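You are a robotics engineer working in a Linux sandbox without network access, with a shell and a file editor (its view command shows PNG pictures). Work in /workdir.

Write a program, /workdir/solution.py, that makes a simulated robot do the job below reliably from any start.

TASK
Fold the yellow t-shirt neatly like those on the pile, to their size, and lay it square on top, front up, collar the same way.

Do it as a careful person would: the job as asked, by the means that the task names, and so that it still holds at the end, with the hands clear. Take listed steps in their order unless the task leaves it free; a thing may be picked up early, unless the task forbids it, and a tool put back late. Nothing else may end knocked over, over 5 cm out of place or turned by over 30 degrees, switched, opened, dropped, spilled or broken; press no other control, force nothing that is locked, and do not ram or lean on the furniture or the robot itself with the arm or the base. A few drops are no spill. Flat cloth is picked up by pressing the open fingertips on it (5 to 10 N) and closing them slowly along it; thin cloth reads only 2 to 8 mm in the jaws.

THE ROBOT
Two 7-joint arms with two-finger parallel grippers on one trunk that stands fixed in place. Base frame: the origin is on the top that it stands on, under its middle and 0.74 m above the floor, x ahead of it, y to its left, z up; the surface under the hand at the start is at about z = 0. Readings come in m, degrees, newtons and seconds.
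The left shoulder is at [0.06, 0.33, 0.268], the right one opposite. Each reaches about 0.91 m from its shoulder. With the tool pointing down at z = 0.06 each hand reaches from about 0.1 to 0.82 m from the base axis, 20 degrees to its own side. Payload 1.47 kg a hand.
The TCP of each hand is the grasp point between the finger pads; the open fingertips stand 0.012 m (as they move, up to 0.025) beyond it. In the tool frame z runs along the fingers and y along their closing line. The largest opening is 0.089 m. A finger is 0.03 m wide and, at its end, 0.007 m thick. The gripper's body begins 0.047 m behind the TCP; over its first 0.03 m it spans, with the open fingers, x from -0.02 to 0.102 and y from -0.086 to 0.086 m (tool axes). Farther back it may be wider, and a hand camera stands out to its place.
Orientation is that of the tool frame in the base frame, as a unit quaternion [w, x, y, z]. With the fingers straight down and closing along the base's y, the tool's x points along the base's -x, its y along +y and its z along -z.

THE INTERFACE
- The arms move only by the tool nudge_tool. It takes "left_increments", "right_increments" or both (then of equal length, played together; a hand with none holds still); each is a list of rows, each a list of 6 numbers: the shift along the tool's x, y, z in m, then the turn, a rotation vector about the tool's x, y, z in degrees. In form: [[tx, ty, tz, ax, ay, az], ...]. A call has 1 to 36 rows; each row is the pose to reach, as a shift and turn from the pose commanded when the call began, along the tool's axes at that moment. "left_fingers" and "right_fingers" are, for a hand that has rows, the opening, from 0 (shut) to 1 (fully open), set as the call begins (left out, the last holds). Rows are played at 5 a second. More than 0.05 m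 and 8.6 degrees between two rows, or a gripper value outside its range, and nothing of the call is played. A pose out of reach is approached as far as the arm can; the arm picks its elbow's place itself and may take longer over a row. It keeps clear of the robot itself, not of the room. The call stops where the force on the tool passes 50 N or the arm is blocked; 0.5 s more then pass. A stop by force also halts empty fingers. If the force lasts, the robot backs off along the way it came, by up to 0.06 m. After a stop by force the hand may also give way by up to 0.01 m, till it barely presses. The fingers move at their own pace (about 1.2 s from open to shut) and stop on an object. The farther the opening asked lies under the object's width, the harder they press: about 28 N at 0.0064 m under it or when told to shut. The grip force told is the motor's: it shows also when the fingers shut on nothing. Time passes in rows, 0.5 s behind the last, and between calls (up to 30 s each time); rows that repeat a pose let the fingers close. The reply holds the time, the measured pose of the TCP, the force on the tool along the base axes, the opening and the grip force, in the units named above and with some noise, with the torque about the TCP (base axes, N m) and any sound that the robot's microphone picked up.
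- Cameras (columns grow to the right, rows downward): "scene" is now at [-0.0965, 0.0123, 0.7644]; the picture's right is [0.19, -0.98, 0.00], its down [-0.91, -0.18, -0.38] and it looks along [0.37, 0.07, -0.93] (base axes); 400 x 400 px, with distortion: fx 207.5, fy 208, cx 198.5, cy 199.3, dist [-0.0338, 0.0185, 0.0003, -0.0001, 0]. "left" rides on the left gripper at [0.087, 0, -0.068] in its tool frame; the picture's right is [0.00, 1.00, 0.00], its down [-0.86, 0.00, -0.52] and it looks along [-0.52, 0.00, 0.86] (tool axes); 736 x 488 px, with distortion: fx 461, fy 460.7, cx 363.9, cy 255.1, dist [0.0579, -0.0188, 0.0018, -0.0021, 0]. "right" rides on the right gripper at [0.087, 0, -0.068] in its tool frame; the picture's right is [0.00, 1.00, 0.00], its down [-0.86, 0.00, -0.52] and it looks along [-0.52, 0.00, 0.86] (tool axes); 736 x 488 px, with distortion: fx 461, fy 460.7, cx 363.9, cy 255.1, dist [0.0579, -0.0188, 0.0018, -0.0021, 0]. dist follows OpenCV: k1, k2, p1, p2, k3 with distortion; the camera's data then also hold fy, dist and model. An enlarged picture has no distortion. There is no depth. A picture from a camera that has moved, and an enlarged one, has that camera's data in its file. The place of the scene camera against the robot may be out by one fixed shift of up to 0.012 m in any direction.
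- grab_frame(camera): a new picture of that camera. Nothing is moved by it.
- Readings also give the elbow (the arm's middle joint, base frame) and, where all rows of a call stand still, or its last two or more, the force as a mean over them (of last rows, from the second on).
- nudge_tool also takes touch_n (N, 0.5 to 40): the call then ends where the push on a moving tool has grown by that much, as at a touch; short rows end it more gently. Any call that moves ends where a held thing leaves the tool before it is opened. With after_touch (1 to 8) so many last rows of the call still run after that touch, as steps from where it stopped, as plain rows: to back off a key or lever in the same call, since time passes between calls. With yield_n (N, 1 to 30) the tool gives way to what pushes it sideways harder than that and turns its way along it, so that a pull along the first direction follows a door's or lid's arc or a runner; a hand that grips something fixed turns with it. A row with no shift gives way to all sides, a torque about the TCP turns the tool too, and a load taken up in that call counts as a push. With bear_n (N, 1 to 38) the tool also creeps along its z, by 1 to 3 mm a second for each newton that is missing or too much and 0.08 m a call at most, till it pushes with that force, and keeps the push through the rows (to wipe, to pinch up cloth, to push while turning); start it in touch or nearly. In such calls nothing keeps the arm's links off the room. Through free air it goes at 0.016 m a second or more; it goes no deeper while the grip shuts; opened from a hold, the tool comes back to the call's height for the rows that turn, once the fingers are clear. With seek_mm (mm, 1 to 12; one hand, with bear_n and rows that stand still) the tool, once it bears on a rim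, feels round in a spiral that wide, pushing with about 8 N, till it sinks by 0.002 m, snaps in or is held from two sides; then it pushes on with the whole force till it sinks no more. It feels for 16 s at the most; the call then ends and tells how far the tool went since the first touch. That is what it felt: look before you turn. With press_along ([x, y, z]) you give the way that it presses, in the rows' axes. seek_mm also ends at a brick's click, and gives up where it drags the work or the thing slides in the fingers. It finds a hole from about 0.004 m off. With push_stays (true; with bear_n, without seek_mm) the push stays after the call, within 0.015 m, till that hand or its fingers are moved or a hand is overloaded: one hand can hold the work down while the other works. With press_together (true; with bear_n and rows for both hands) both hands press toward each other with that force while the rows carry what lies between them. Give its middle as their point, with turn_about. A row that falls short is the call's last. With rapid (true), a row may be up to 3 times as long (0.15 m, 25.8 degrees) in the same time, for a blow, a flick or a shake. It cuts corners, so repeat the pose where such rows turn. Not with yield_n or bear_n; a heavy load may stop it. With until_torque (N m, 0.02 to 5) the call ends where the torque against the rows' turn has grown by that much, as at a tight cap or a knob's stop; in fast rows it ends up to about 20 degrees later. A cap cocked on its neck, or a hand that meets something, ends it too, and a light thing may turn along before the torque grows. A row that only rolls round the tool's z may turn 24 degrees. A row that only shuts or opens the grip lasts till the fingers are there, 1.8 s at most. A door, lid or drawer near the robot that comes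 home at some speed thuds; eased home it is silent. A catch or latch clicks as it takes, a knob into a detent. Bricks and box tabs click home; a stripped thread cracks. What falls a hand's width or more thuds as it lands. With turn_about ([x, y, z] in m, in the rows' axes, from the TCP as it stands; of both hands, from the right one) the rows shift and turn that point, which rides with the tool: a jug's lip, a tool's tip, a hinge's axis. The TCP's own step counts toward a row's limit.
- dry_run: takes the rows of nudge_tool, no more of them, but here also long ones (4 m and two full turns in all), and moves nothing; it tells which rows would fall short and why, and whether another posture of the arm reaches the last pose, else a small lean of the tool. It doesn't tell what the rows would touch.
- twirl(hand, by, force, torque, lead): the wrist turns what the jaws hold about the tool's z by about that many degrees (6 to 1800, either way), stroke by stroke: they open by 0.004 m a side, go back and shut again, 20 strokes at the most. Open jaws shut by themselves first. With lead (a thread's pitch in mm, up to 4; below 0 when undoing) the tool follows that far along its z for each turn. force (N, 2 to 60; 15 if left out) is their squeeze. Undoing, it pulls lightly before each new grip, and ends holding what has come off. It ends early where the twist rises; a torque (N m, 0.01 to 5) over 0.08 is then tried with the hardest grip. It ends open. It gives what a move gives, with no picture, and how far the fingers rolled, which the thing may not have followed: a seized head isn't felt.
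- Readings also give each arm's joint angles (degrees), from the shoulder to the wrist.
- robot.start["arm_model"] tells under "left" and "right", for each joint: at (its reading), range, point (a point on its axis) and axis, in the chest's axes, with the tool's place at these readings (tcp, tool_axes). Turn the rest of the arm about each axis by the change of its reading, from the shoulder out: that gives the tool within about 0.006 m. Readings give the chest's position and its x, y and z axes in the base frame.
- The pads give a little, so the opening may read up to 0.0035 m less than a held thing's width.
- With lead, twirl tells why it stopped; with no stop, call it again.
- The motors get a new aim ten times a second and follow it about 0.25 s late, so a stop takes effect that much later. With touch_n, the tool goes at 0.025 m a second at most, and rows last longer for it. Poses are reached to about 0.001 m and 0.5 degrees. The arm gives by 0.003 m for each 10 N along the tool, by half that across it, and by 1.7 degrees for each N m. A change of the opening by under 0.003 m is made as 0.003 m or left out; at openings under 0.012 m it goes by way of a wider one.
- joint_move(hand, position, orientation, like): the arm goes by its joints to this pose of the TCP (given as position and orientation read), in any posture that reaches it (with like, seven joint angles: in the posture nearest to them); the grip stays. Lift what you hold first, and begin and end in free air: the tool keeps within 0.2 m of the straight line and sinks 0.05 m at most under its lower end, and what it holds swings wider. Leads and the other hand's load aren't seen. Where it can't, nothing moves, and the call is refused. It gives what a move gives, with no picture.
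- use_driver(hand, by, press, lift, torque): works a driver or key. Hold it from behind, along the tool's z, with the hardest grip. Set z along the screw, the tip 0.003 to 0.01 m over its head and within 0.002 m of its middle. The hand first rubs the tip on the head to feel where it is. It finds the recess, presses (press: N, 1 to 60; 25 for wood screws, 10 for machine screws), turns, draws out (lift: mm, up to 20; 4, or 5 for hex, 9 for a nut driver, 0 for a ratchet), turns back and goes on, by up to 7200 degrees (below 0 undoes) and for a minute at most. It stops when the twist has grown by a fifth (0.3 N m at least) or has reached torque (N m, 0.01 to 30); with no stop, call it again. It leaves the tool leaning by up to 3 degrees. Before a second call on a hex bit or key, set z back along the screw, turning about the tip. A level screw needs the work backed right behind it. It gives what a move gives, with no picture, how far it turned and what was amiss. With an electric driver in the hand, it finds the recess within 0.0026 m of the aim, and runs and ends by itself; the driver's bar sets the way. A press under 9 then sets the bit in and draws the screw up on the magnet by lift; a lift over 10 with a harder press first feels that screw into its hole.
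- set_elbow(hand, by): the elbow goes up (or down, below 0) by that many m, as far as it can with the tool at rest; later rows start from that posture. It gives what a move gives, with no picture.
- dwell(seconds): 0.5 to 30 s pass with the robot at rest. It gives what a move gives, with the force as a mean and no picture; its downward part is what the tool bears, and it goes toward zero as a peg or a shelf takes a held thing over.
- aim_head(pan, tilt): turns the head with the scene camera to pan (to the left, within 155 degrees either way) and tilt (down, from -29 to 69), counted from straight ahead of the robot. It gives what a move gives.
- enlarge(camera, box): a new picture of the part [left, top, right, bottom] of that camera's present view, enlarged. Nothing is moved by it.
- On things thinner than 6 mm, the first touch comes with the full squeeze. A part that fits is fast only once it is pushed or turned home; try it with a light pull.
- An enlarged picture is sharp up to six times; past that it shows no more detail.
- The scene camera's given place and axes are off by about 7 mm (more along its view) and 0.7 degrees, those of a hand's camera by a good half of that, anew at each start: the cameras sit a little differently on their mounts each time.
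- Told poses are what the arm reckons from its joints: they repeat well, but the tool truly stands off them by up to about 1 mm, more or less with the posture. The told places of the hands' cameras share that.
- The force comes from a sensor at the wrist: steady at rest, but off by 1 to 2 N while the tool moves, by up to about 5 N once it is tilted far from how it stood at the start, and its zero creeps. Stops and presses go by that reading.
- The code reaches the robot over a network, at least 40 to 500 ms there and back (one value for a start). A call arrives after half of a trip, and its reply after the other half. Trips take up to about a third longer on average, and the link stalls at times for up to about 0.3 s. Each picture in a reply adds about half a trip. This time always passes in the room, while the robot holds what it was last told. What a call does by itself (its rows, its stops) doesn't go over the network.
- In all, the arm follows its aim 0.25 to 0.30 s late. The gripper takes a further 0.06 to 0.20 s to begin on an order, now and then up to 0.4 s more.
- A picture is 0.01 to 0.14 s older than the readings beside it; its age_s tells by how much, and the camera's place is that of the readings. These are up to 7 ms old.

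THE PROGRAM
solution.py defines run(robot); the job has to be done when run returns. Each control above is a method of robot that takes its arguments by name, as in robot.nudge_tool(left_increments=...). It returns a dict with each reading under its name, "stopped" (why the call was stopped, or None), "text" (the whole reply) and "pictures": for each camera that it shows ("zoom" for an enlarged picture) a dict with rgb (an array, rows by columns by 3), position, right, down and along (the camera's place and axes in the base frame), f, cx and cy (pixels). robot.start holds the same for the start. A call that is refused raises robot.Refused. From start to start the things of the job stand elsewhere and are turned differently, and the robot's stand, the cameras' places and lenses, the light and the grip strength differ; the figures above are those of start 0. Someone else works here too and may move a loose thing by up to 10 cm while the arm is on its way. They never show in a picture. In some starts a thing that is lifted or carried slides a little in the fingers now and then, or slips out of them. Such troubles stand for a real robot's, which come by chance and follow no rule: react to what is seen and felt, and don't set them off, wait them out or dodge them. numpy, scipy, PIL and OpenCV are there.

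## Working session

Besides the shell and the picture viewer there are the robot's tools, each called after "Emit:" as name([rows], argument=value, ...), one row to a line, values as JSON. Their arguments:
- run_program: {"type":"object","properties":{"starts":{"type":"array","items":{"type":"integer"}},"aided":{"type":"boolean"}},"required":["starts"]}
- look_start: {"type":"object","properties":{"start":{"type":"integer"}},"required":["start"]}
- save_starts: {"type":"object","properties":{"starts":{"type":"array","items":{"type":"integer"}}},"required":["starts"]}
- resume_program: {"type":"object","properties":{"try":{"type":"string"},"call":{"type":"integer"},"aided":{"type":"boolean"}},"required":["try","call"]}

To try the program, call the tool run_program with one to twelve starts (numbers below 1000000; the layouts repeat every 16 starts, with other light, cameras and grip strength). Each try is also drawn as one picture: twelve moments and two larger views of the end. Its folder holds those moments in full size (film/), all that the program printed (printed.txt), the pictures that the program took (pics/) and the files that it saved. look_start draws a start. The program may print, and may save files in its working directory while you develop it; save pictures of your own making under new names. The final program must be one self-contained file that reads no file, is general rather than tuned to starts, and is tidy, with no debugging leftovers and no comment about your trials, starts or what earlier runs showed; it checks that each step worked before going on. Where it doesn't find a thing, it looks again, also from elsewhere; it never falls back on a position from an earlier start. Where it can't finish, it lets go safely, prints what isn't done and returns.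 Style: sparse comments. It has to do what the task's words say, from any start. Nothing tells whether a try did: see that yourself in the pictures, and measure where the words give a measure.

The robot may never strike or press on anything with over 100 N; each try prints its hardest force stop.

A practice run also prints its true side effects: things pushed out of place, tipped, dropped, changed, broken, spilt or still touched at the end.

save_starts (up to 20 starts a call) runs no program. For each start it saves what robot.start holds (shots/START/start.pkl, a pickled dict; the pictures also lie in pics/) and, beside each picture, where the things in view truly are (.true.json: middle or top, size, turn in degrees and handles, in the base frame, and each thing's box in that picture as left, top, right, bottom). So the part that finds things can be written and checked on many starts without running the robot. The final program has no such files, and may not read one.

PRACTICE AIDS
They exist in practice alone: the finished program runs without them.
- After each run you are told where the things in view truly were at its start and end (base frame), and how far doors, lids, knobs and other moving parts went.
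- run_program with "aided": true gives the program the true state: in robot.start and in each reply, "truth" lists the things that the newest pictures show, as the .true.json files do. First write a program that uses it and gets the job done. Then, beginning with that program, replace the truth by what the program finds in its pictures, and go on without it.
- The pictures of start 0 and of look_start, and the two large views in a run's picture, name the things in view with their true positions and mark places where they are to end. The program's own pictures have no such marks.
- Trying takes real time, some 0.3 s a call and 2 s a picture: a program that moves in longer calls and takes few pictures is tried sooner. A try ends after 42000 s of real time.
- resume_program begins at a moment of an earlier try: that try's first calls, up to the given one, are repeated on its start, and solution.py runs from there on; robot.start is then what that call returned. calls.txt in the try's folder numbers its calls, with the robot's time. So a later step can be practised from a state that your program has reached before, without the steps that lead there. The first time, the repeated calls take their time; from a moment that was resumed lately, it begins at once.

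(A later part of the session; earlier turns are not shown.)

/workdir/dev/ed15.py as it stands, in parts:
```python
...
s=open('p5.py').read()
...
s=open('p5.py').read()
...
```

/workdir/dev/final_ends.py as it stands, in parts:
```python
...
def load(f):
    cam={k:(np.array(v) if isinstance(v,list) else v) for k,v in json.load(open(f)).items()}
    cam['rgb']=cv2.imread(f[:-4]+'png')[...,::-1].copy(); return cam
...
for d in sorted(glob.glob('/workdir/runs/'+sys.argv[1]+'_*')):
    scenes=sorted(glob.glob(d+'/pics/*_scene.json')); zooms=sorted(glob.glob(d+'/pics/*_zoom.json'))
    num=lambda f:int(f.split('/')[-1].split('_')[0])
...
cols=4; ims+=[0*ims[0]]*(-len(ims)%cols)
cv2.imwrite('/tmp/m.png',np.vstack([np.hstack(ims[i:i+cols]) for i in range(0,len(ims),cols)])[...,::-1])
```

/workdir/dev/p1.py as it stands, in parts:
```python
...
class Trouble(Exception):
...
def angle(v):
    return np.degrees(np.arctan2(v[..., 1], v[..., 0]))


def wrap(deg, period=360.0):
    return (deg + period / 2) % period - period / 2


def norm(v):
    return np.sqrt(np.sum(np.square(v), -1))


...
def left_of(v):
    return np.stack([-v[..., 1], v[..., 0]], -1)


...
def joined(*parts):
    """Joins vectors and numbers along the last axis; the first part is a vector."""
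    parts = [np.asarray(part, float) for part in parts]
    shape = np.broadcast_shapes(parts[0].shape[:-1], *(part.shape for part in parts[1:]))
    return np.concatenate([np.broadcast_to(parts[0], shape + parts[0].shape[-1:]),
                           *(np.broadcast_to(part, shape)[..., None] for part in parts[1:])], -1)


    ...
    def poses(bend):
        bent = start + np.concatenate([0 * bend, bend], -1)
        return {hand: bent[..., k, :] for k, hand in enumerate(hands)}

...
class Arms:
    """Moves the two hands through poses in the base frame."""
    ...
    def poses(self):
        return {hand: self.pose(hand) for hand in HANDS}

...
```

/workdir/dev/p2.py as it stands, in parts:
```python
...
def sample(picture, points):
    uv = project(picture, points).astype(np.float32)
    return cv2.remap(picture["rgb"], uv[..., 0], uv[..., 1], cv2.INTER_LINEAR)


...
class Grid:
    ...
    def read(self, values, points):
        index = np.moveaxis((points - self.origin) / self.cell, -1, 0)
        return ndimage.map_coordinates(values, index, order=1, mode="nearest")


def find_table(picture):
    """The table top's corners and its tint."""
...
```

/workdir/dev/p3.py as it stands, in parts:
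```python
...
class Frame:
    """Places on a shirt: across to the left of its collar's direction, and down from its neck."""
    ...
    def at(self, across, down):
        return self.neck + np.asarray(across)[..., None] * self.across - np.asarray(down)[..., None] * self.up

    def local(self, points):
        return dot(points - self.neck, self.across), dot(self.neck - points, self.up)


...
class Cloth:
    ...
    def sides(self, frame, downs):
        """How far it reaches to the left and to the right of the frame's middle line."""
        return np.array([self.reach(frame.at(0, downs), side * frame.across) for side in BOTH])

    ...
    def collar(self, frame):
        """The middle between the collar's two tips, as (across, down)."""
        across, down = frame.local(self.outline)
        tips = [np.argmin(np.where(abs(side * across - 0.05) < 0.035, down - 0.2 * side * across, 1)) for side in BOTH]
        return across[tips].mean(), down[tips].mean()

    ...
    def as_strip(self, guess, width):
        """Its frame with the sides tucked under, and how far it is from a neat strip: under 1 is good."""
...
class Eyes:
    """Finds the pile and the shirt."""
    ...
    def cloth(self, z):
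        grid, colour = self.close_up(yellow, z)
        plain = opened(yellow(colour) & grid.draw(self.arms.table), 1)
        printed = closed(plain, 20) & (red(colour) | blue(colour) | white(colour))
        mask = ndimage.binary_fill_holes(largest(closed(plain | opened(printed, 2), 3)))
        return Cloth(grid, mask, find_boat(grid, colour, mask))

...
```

```bash
cd /workdir; cat > dev/t16.py <<'EOF'
"""hem corners across the strip / pile, with the hands' yaw and toes in the stack step"""
import sys,pickle,glob
exec(''.join(open('/workdir/dev/'+f).read() for f in ('p1.py','p2.py','p3.py')))
np.set_printoptions(precision=1,suppress=True,linewidth=220)
class R: start=None
for run in sys.argv[1:]:
  for d in sorted(glob.glob(f'/workdir/runs/{run}_*')):
    D=pickle.load(open(d+'/data.pkl','rb')); Ls=D['looks']
    st=[l for l in Ls if l['tag']=='strip']; en=[l for l in Ls if l['tag']=='end']
    if not st or not en or not st[-1].get('truth'): continue
    out=[]
    for l,F in ((st[-1],Frame(*st[-1]['frame'])),(en[-1],Frame(*en[-1]['pile'][:2]))):
        Y=l['truth']['yellow']; c=np.array(Y['own_corners'])[:,:2]; a=F.local(c)[0]*100
        k=[v for kk,v in Y.items() if 'top' in kk and isinstance(v,list) and len(v)==3]
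        out.append('hem %5.1f %5.1f (%4.1f) cuffs %5.1f %5.1f neck %4.1f'%(a[0],a[1],abs(a[0]-a[1]),a[2],a[3],100*F.local(np.array(k[0][:2]))[0] if k else 99))
    C=D['calls']; k=max(i for i,c in enumerate(C) if 0 in (c[1].get('left_fingers'),c[1].get('right_fingers'))); s=''
    for c in C[k:]:
        if c[0]!='nudge_tool': continue
        a=Arms(R,None); a.state=c[2]; q=np.array(list(a.poses().values())); a=(q[0,:2]-q[1,:2]); a/=norm(a); up=-left_of(a); yaw=wrap(q[:,3]-angle(a),180)
        if c[1].get('left_fingers'): break
        s+='|z%.2f o%d,%d b%d,%d y%d,%d'%(q[0,2],q[0,4:]@a,-q[1,4:]@a,*(q[:,4:]@up),*yaw)
    n=int(d.split('start')[1]); print(n,'L%d'%(n%16),' -> '.join(out)); print('      ',s[:20+1],'...',s[-90:])
EOF
python3 dev/t16.py 020 019
```

```text
144 L0 hem   1.2  -0.7 ( 1.9) cuffs   6.4  -6.8 neck 99.0 -> hem   3.6  -2.7 ( 6.3) cuffs   3.8  -5.5 neck 99.0
       |z0.01 o0,0 b0,0 y-1, ... 6 b0,-3 y-1,1|z0.30 o-6,-6 b0,-3 y-1,1|z0.12 o-6,-7 b0,-23 y-2,0|z0.06 o-6,-6 b0,-29 y-6,4
145 L1 hem   1.2  -0.3 ( 1.5) cuffs   5.2  -5.6 neck 99.0 -> hem   3.6  -3.0 ( 6.6) cuffs   2.7  -3.5 neck 99.0
       |z0.00 o0,0 b0,0 y1,1 ... 29,0 y2,17|z0.31 o-8,-7 b-29,0 y1,16|z0.23 o-8,-1 b-26,-21 y2,15|z0.06 o-7,-7 b-2,-1 y0,10
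147 L3 hem   1.8  -5.2 ( 7.0) cuffs   5.2  -7.2 neck 99.0 -> hem   5.8  -3.5 ( 9.3) cuffs   1.9  -7.4 neck 99.0
       |z0.01 o0,0 b0,0 y0,- ... 33,0 y-1,-1|z0.31 o-5,-6 b-33,0 y-1,-1|z0.23 o-7,-7 b-26,0 y0,-1|z0.06 o-7,-6 b-3,0 y-1,-1
149 L5 hem   1.6  -0.5 ( 2.1) cuffs   8.4  -5.1 neck 99.0 -> hem   3.3  -2.2 ( 5.5) cuffs   3.7  -2.9 neck 99.0
       |z0.00 o0,0 b0,0 y0,0 ... 6 b-28,0 y0,-1|z0.31 o-7,-7 b-31,0 y-1,-1|z0.31 o-7,-7 b-31,0 y0,0|z0.06 o-6,-7 b0,13 y0,0
150 L6 hem   2.5   0.7 ( 1.7) cuffs   5.8  -6.4 neck 99.0 -> hem   2.8  -2.8 ( 5.6) cuffs  -0.1  -3.0 neck 99.0
       |z0.01 o-14,-12 b0,0  ... 4,-12 b0,0 y0,0|z0.30 o-21,-19 b0,0 y0,0|z0.30 o-21,-19 b0,0 y0,0|z0.06 o-21,-19 b0,0 y0,0
151 L7 hem   1.7  -2.7 ( 4.4) cuffs   7.0  -7.6 neck 99.0 -> hem   5.7  -3.9 ( 9.6) cuffs   3.4  -5.1 neck 99.0
       |z0.01 o-12,-13 b0,0  ... -20 b0,0 y3,0|z0.31 o-19,-20 b0,0 y2,0|z0.31 o-19,-20 b0,0 y2,0|z0.06 o-19,-20 b-9,0 y2,-1
152 L8 hem   7.9  -2.3 (10.2) cuffs   6.2  -6.1 neck 99.0 -> hem   7.5  -7.3 (14.8) cuffs   7.0  -3.0 neck 99.0
       |z0.01 o12,-11 b3,-3  ... ,26|z0.31 o-5,-15 b-9,-6 y-12,25|z0.31 o-5,-15 b-9,-6 y-12,25|z0.06 o-6,-18 b-3,-3 y-12,14
153 L9 hem   2.2  -1.1 ( 3.3) cuffs   6.7  -5.8 neck 99.0 -> hem   5.7  -5.5 (11.2) cuffs   4.9  -1.8 neck 99.0
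       |z0.01 o6,-7 b1,0 y-1 ... ,16|z0.31 o0,-12 b-35,-5 y-10,16|z0.23 o-1,-13 b-32,-1 y-10,15|z0.06 o-6,-13 b-3,-1 y-9,10
154 L10 hem   2.9  -1.2 ( 4.0) cuffs   6.7  -5.1 neck 99.0 -> hem   2.4  -2.8 ( 5.1) cuffs   4.5  -1.0 neck 99.0
       |z0.01 o0,0 b0,0 y0,0 ... 7,-7 b-41,0 y0,0|z0.31 o-7,-7 b-41,0 y0,0|z0.23 o-7,-7 b-37,0 y0,0|z0.06 o-7,-7 b-4,0 y0,0
156 L12 hem   0.5  -1.4 ( 1.8) cuffs   7.2  -7.1 neck 99.0 -> hem   1.9  -4.0 ( 5.9) cuffs   5.1  -3.0 neck 99.0
       |z0.01 o-15,-11 b0,0  ... ,-6 y0,2|z0.31 o-22,-17 b-33,-7 y0,3|z0.31 o-22,-17 b-33,-7 y0,3|z0.06 o-22,-18 b-2,0 y1,3
157 L13 hem   3.4  -4.5 ( 7.9) cuffs   7.1  -6.7 neck 99.0 -> hem   3.4  -9.0 (12.4) cuffs   1.6  -2.2 neck 99.0
       |z0.00 o0,0 b0,0 y0,0 ... o-7,-6 b0,0 y0,0|z0.31 o-7,-6 b0,0 y0,0|z0.12 o-7,-7 b0,-15 y0,0|z0.06 o-7,-7 b0,-22 y-1,0
158 L14 hem   4.6  -1.8 ( 6.4) cuffs   5.1  -3.9 neck 99.0 -> hem   5.8  -4.3 (10.2) cuffs   7.4  -0.8 neck 99.0
       |z0.01 o10,-10 b3,0 y ... -17,0|z0.23 o2,-17 b-26,-2 y-18,0|z0.15 o-1,-17 b-19,-4 y-17,0|z0.06 o0,-17 b-22,-1 y-17,1
139 L11 hem   2.6  -0.4 ( 2.9) cuffs  -1.3  -6.7 neck 99.0 -> hem   3.0  -4.0 ( 7.0) cuffs   1.5  -2.7 neck 99.0
       |z0.01 o-14,-12 b0,0  ... ,0 y-1,2|z0.31 o-20,-19 b-23,0 y-1,3|z0.31 o-21,-19 b-23,0 y0,3|z0.06 o-20,-18 b-2,0 y-1,3
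```

```bash
cd /workdir; cat > dev/t17.py <<'EOF'
"""width profile of the last strip (any build), and its picture"""
import sys,glob,json,cv2,numpy as np
exec(''.join(open('/workdir/dev/'+f).read() for f in ('p1.py','p2.py','p3.py')))
np.set_printoptions(precision=1,suppress=True,linewidth=220)
def load(f):
    cam={k:(np.array(v) if isinstance(v,list) else v) for k,v in json.load(open(f)).items()}
    cam['rgb']=cv2.imread(f[:-4]+'png')[...,::-1].copy(); return cam
class A: pass
ims=[]
for d in sorted(sum((glob.glob('/workdir/runs/'+r+'_*') for r in sys.argv[1:]),[])):
    scenes=sorted(glob.glob(d+'/pics/*_scene.json')); zooms=sorted(glob.glob(d+'/pics/*_zoom.json'))
    num=lambda f:int(f.split('/')[-1].split('_')[0])
    a=A(); a.table,wood=find_table(load(scenes[-1])); e=Eyes(a,wood); ok=False
    for z in zooms[-2::-1]:
        e.scene=load([s for s in scenes if num(s)<num(z)][-1]); cam=load(z); e.zoom=lambda pts:cam
        try:
            c=e.cloth(0.008); F,fl=c.as_strip(c.boat,0.166)
            if fl.max()<1.3: ok=True; break
        except Exception as x: pass
    if not ok: continue
    s=c.sides(F,np.array([0.06,0.12,0.18,0.24,0.3,0.36,0.41]))*100; n=int(d.split('start')[1])
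    print(n,'L%-2d'%(n%16),s.sum(0),'mid',(s[0]-s[1])/2,'collar %.1f'%(100*c.collar(F)[0]))
    U,V=np.meshgrid(np.linspace(.13,-.13,200),np.linspace(-.02,.47,377)); im=sample(cam,joined(F.at(U,V),0.008)).copy(); cv2.putText(im,str(n),(3,14),0,0.5,(255,0,0),1); ims.append(im)
cols=9; ims+=[0*ims[0]]*(-len(ims)%cols)
cv2.imwrite('/tmp/m.png',np.vstack([np.hstack(ims[i:i+cols]) for i in range(0,len(ims),cols)])[...,::-1])
EOF
python3 dev/t17.py 018 020 021
```

```text
101 L5  [16.5 16.6 16.5 16.9 17.1 17.2 17.3] mid [ 0.  -0.1  0.   0.   0.1 -0.2 -0.4] collar 0.9
102 L6  [16.3 16.6 16.7 16.6 16.6 16.5 16.2] mid [-0.5 -0.3  0.   0.1  0.1  0.  -0.3] collar -0.8
103 L7  [16.7 17.1 17.2 17.5 17.7 17.8 18.3] mid [ 0.4  0.2 -0.1 -0.  -0.1  0.   0.2] collar 0.8
104 L8  [17.4 16.9 17.1 18.2 18.4 18.4 18.9] mid [ 0.1 -0.2 -0.1  0.1  0.1 -0.1 -0.5] collar -0.3
105 L9  [16.7 16.5 16.9 17.5 17.7 17.8 17.8] mid [-0.  -0.2  0.2  0.1  0.1  0.  -0.4] collar 0.5
107 L11 [16.8 16.3 16.5 16.9 16.8 16.3 16.1] mid [-0.5 -0.4  0.   0.   0.1 -0.1 -0.3] collar -0.5
108 L12 [17.3 17.1 16.9 17.  17.2 17.4 17.7] mid [-0.  -0.1 -0.   0.1  0.  -0.1 -0.3] collar -0.5
109 L13 [16.8 17.  17.  17.1 17.  16.9 16.7] mid [ 0.4  0.1 -0.1  0.1  0.  -0.   0.1] collar 0.4
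110 L14 [16.9 17.9 18.1 18.4 18.4 18.3 18.5] mid [-0.5 -0.   0.   0.1  0.1 -0.  -0.2] collar -0.8
111 L15 [16.9 17.3 17.2 17.4 17.5 17.3 17.9] mid [ 0.   0.   0.  -0.1 -0.   0.   0.3] collar -0.4
112 L0  [16.6 16.9 16.9 17.2 17.9 18.2 18.6] mid [ 0.  -0.  -0.   0.  -0.2  0.3  0.7] collar 0.3
114 L2  [16.7 16.6 16.9 17.  17.2 17.  17.2] mid [ 0.3  0.1 -0.   0.   0.   0.   0. ] collar 1.0
144 L0  [16.3 17.  16.7 16.5 16.4 16.5 17.2] mid [ 0.2  0.1 -0.1 -0.2 -0.1  0.2  0.8] collar 0.4
145 L1  [16.4 16.4 16.5 16.8 16.2 15.8 15.7] mid [-0.8 -0.4  0.   0.2  0.   0.  -0.1] collar -0.7
147 L3  [16.7 17.  17.  17.2 17.3 18.5 19.1] mid [-0.1  0.1  0.   0.   0.1 -0.2 -0.2] collar 0.3
149 L5  [16.3 16.9 16.9 16.7 16.7 16.6 16.6] mid [ 0.1  0.  -0.2 -0.  -0.   0.3  0.7] collar 0.6
150 L6  [15.8 16.1 15.8 15.9 15.8 15.9 15.8] mid [-0.4 -0.3  0.   0.   0.   0.  -0.1] collar -0.2
151 L7  [17.  17.  16.9 17.  17.2 16.8 16.7] mid [ 0.3  0.1 -0.2 -0.1 -0.1  0.2  0.8] collar 1.0
152 L8  [16.5 16.6 17.  17.6 18.2 18.3 18.8] mid [ 0.  -0.2  0.   0.  -0.1 -0.  -0.1] collar -0.6
153 L9  [16.3 16.3 16.2 15.9 15.7 15.5 16.5] mid [-0.9 -0.6 -0.1  0.   0.1 -0.  -0.2] collar -1.1
154 L10 [16.  16.3 16.3 16.9 17.1 17.2 17.5] mid [ 0.1 -0.1 -0.1  0.2  0.2  0.  -0.1] collar 0.3
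156 L12 [16.7 16.3 16.1 16.4 16.5 16.4 16.6] mid [ 0.1 -0.2 -0.   0.   0.  -0.2 -0.6] collar 0.0
157 L13 [15.9 15.8 16.4 17.5 18.3 17.7 13.3] mid [-0.  -0.1  0.1  0.2  0.2 -0.8 -3.1] collar 0.8
158 L14 [15.2 15.5 15.9 16.4 16.3 16.7 17.5] mid [ 0.1 -0.2  0.   0.2  0.1 -0.  -0.2] collar 1.4
160 L0  [15.5 16.2 16.7 16.4 16.3 16.6 17.2] mid [ 1.   0.4 -0.  -0.1  0.1  0.1  0. ] collar 1.4
161 L1  [16.7 16.8 16.7 17.2 17.5 17.6 17.5] mid [-0.1 -0.2  0.   0.2  0.  -0.1 -0. ] collar 0.1
162 L2  [15.8 16.  15.9 16.2 16.2 16.5 16.9] mid [ 0.  -0.1  0.   0.2  0.1 -0.2 -0.2] collar 0.0
163 L3  [15.8 15.9 15.9 16.6 16.5 16.6 17.3] mid [ 0.2  0.  -0.   0.   0.   0.2 -0. ] collar 0.2
164 L4  [16.8 16.8 16.7 16.9 16.8 17.  17. ] mid [-0.2 -0.1  0.1  0.   0.   0.   0. ] collar 0.2
165 L5  [15.7 16.1 16.2 16.  15.9 16.  16.1] mid [-0.5 -0.2  0.1  0.1  0.  -0.1 -0.3] collar -0.3
166 L6  [16.  16.5 16.7 16.4 16.3 16.5 17. ] mid [-0.3 -0.2  0.1  0.1  0.1 -0.  -0.1] collar -0.3
168 L8  [16.8 16.3 16.4 16.9 16.8 16.9 17.1] mid [-0.2 -0.2  0.   0.   0.  -0.  -0.1] collar -0.3
169 L9  [16.6 16.9 16.6 17.1 17.  16.8 17.6] mid [ 0.1 -0.2  0.2  0.3  0.  -0.2  0. ] collar -0.1
171 L11 [16.4 16.7 17.  17.1 17.1 17.  16.9] mid [-0.7 -0.6  0.   0.2  0.1  0.  -0.2] collar -0.7
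174 L14 [16.4 17.  17.3 17.6 17.7 17.7 17.8] mid [-0.2  0.   0.   0.  -0.1  0.1 -0.3] collar -0.7
175 L15 [15.8 16.5 16.5 16.6 17.  17.1 16.9] mid [ 0.  -0.   0.  -0.1 -0.1  0.2 -0. ] collar 1.5
```

View /tmp/m.png

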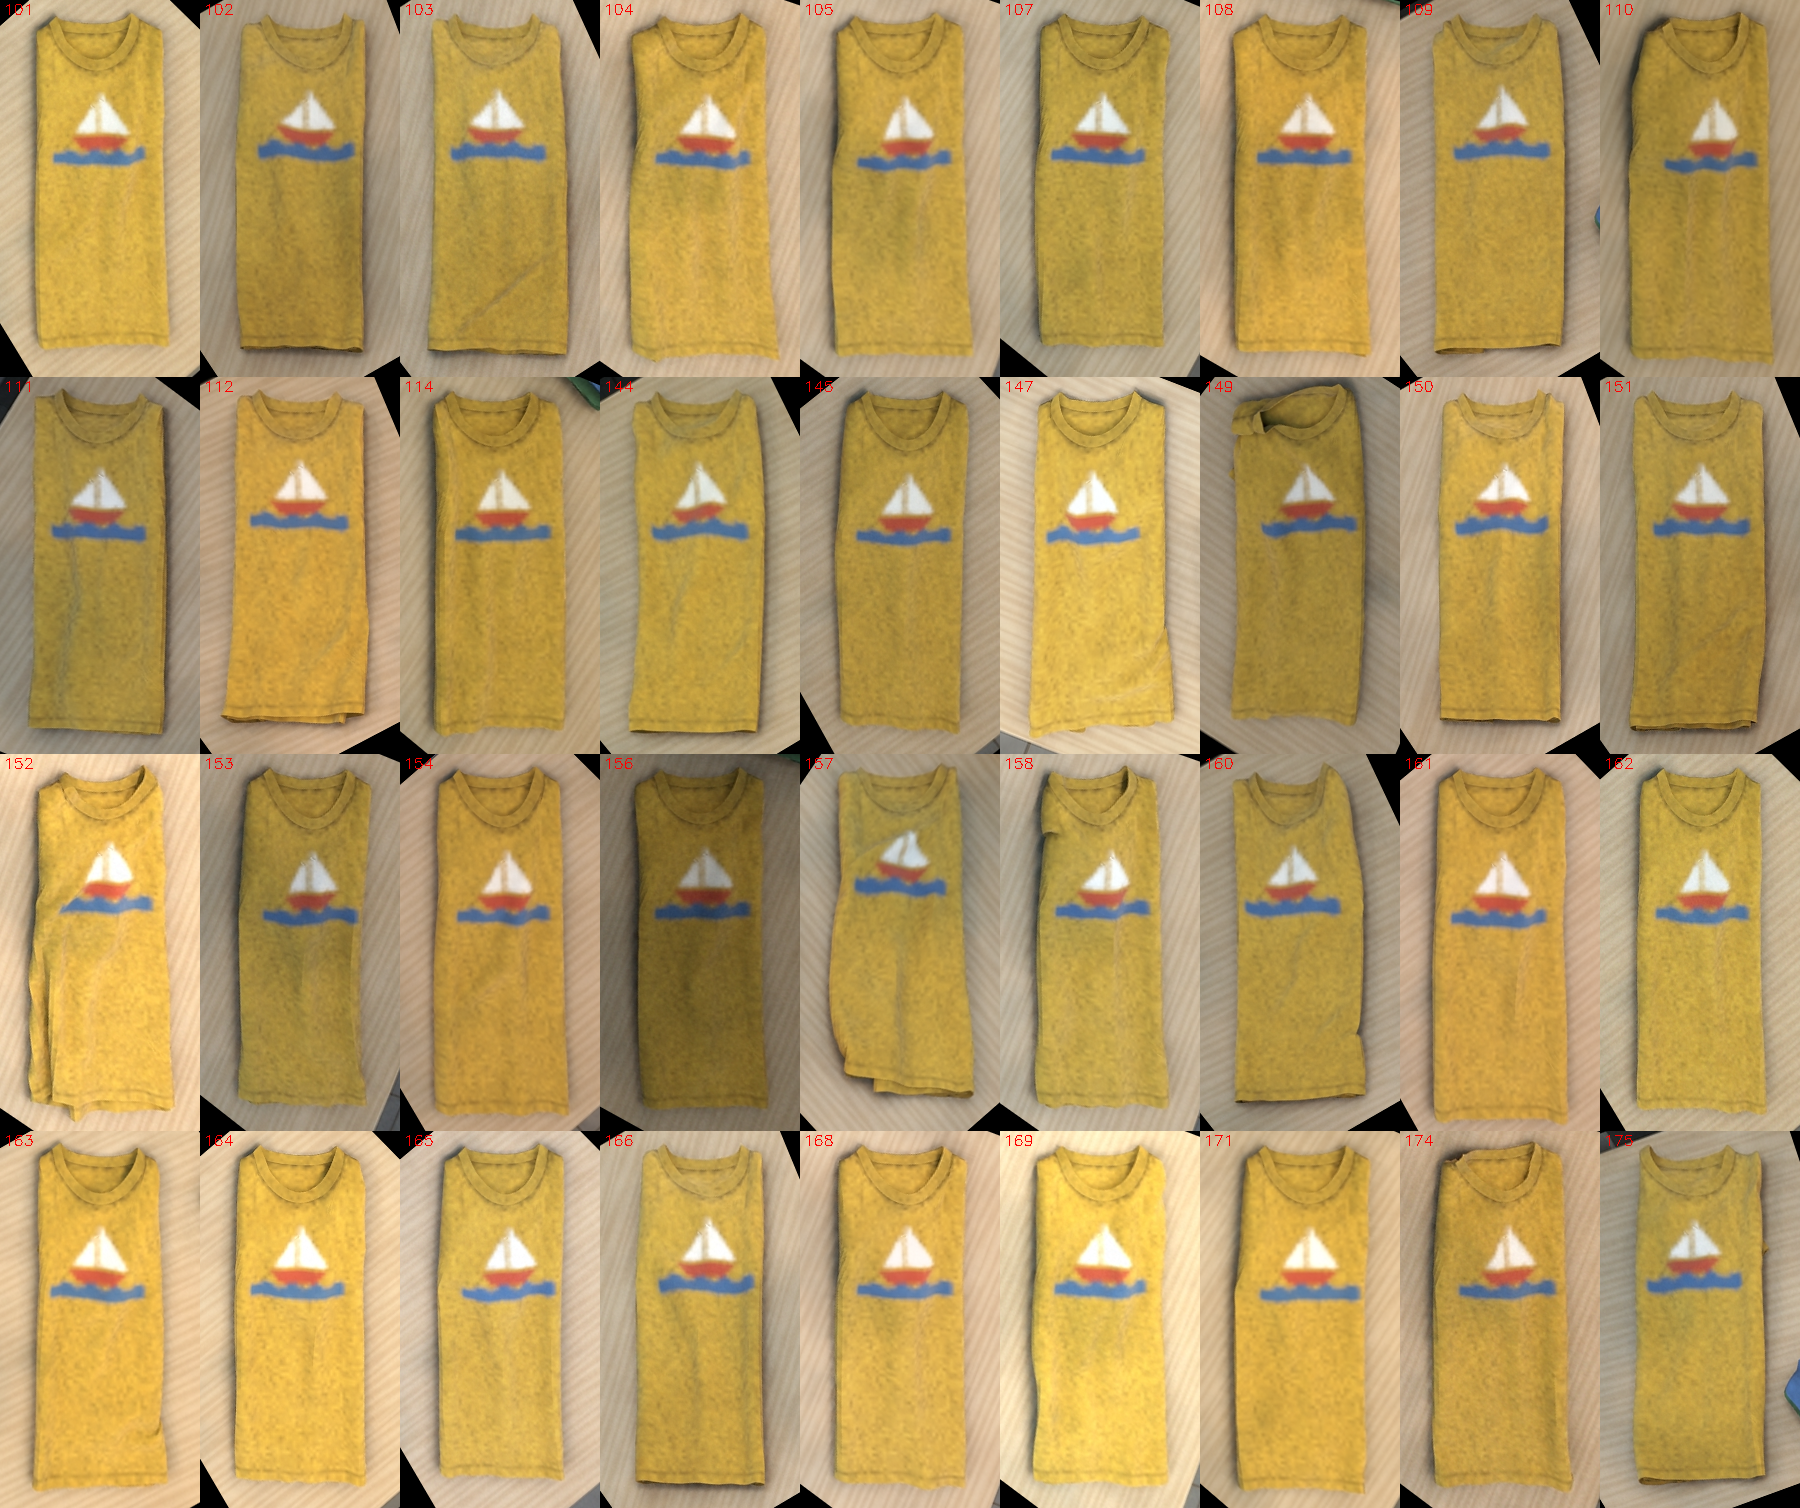

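```bash
cd /workdir; cp dev/old/e16/p?.py dev/; sed -n 22,48p runs/021_start175/calls.txt | cut -c1-220; python3 - <<'EOF'
import cv2,glob,numpy as np
fs=sorted(glob.glob('runs/021_start175/pics/*.png')); print([f.split('/')[-1] for f in fs])
z=[f for f in fs if 'zoom' in f]
ims=[cv2.resize(cv2.imread(f),(450,450)) for f in z[4:11:2]]
ims2=[cv2.resize(cv2.imread(f),(450,450)) for f in sorted(glob.glob('runs/021_start175/film/*.png'))[2:6]]
cv2.imwrite('/tmp/m.png',np.vstack([np.hstack(ims),np.hstack(ims2)]))
EOF
```

```text
22 31.1 s grab_frame
23 35.9 s joint_move
24 39.5 s joint_move
25 40.9 s set_elbow
26 44.2 s nudge_tool
27 44.5 s grab_frame
28 46.4 s nudge_tool
29 48.0 s nudge_tool
30 53.8 s nudge_tool
31 55.4 s set_elbow
32 58.6 s nudge_tool
33 61.2 s nudge_tool
34 66.0 s nudge_tool
35 70.7 s nudge_tool
36 72.6 s nudge_tool
37 73.9 s set_elbow
38 75.3 s nudge_tool
39 77.8 s joint_move
40 80.5 s joint_move
41 80.8 s grab_frame
42 81.3 s enlarge
43 81.8 s enlarge
44 84.1 s joint_move
45 84.4 s grab_frame
46 89.8 s joint_move
47 91.8 s joint_move
48 93.1 s set_elbow
['000_left.png', '000_right.png', '000_scene.png', '007_scene.png', '010_zoom.png', '011_zoom.png', '014_zoom.png', '015_zoom.png', '021_scene.png', '022_scene.png', '023_zoom.png', '024_zoom.png', '026_left.png', '033_scene.png', '051_scene.png', '052_zoom.png', '053_zoom.png', '055_left.png', '062_scene.png', '079_scene.png', '080_zoom.png', '081_zoom.png', '087_scene.png', '101_scene.png', '102_zoom.png', '103_zoom.png', '108_scene.png', '124_scene.png', '125_zoom.png', '126_zoom.png', '132_scene.png', '156_scene.png', '157_zoom.png', '158_zoom.png', '162_scene.png', '168_scene.png', '186_scene.png', '187_zoom.png']
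```

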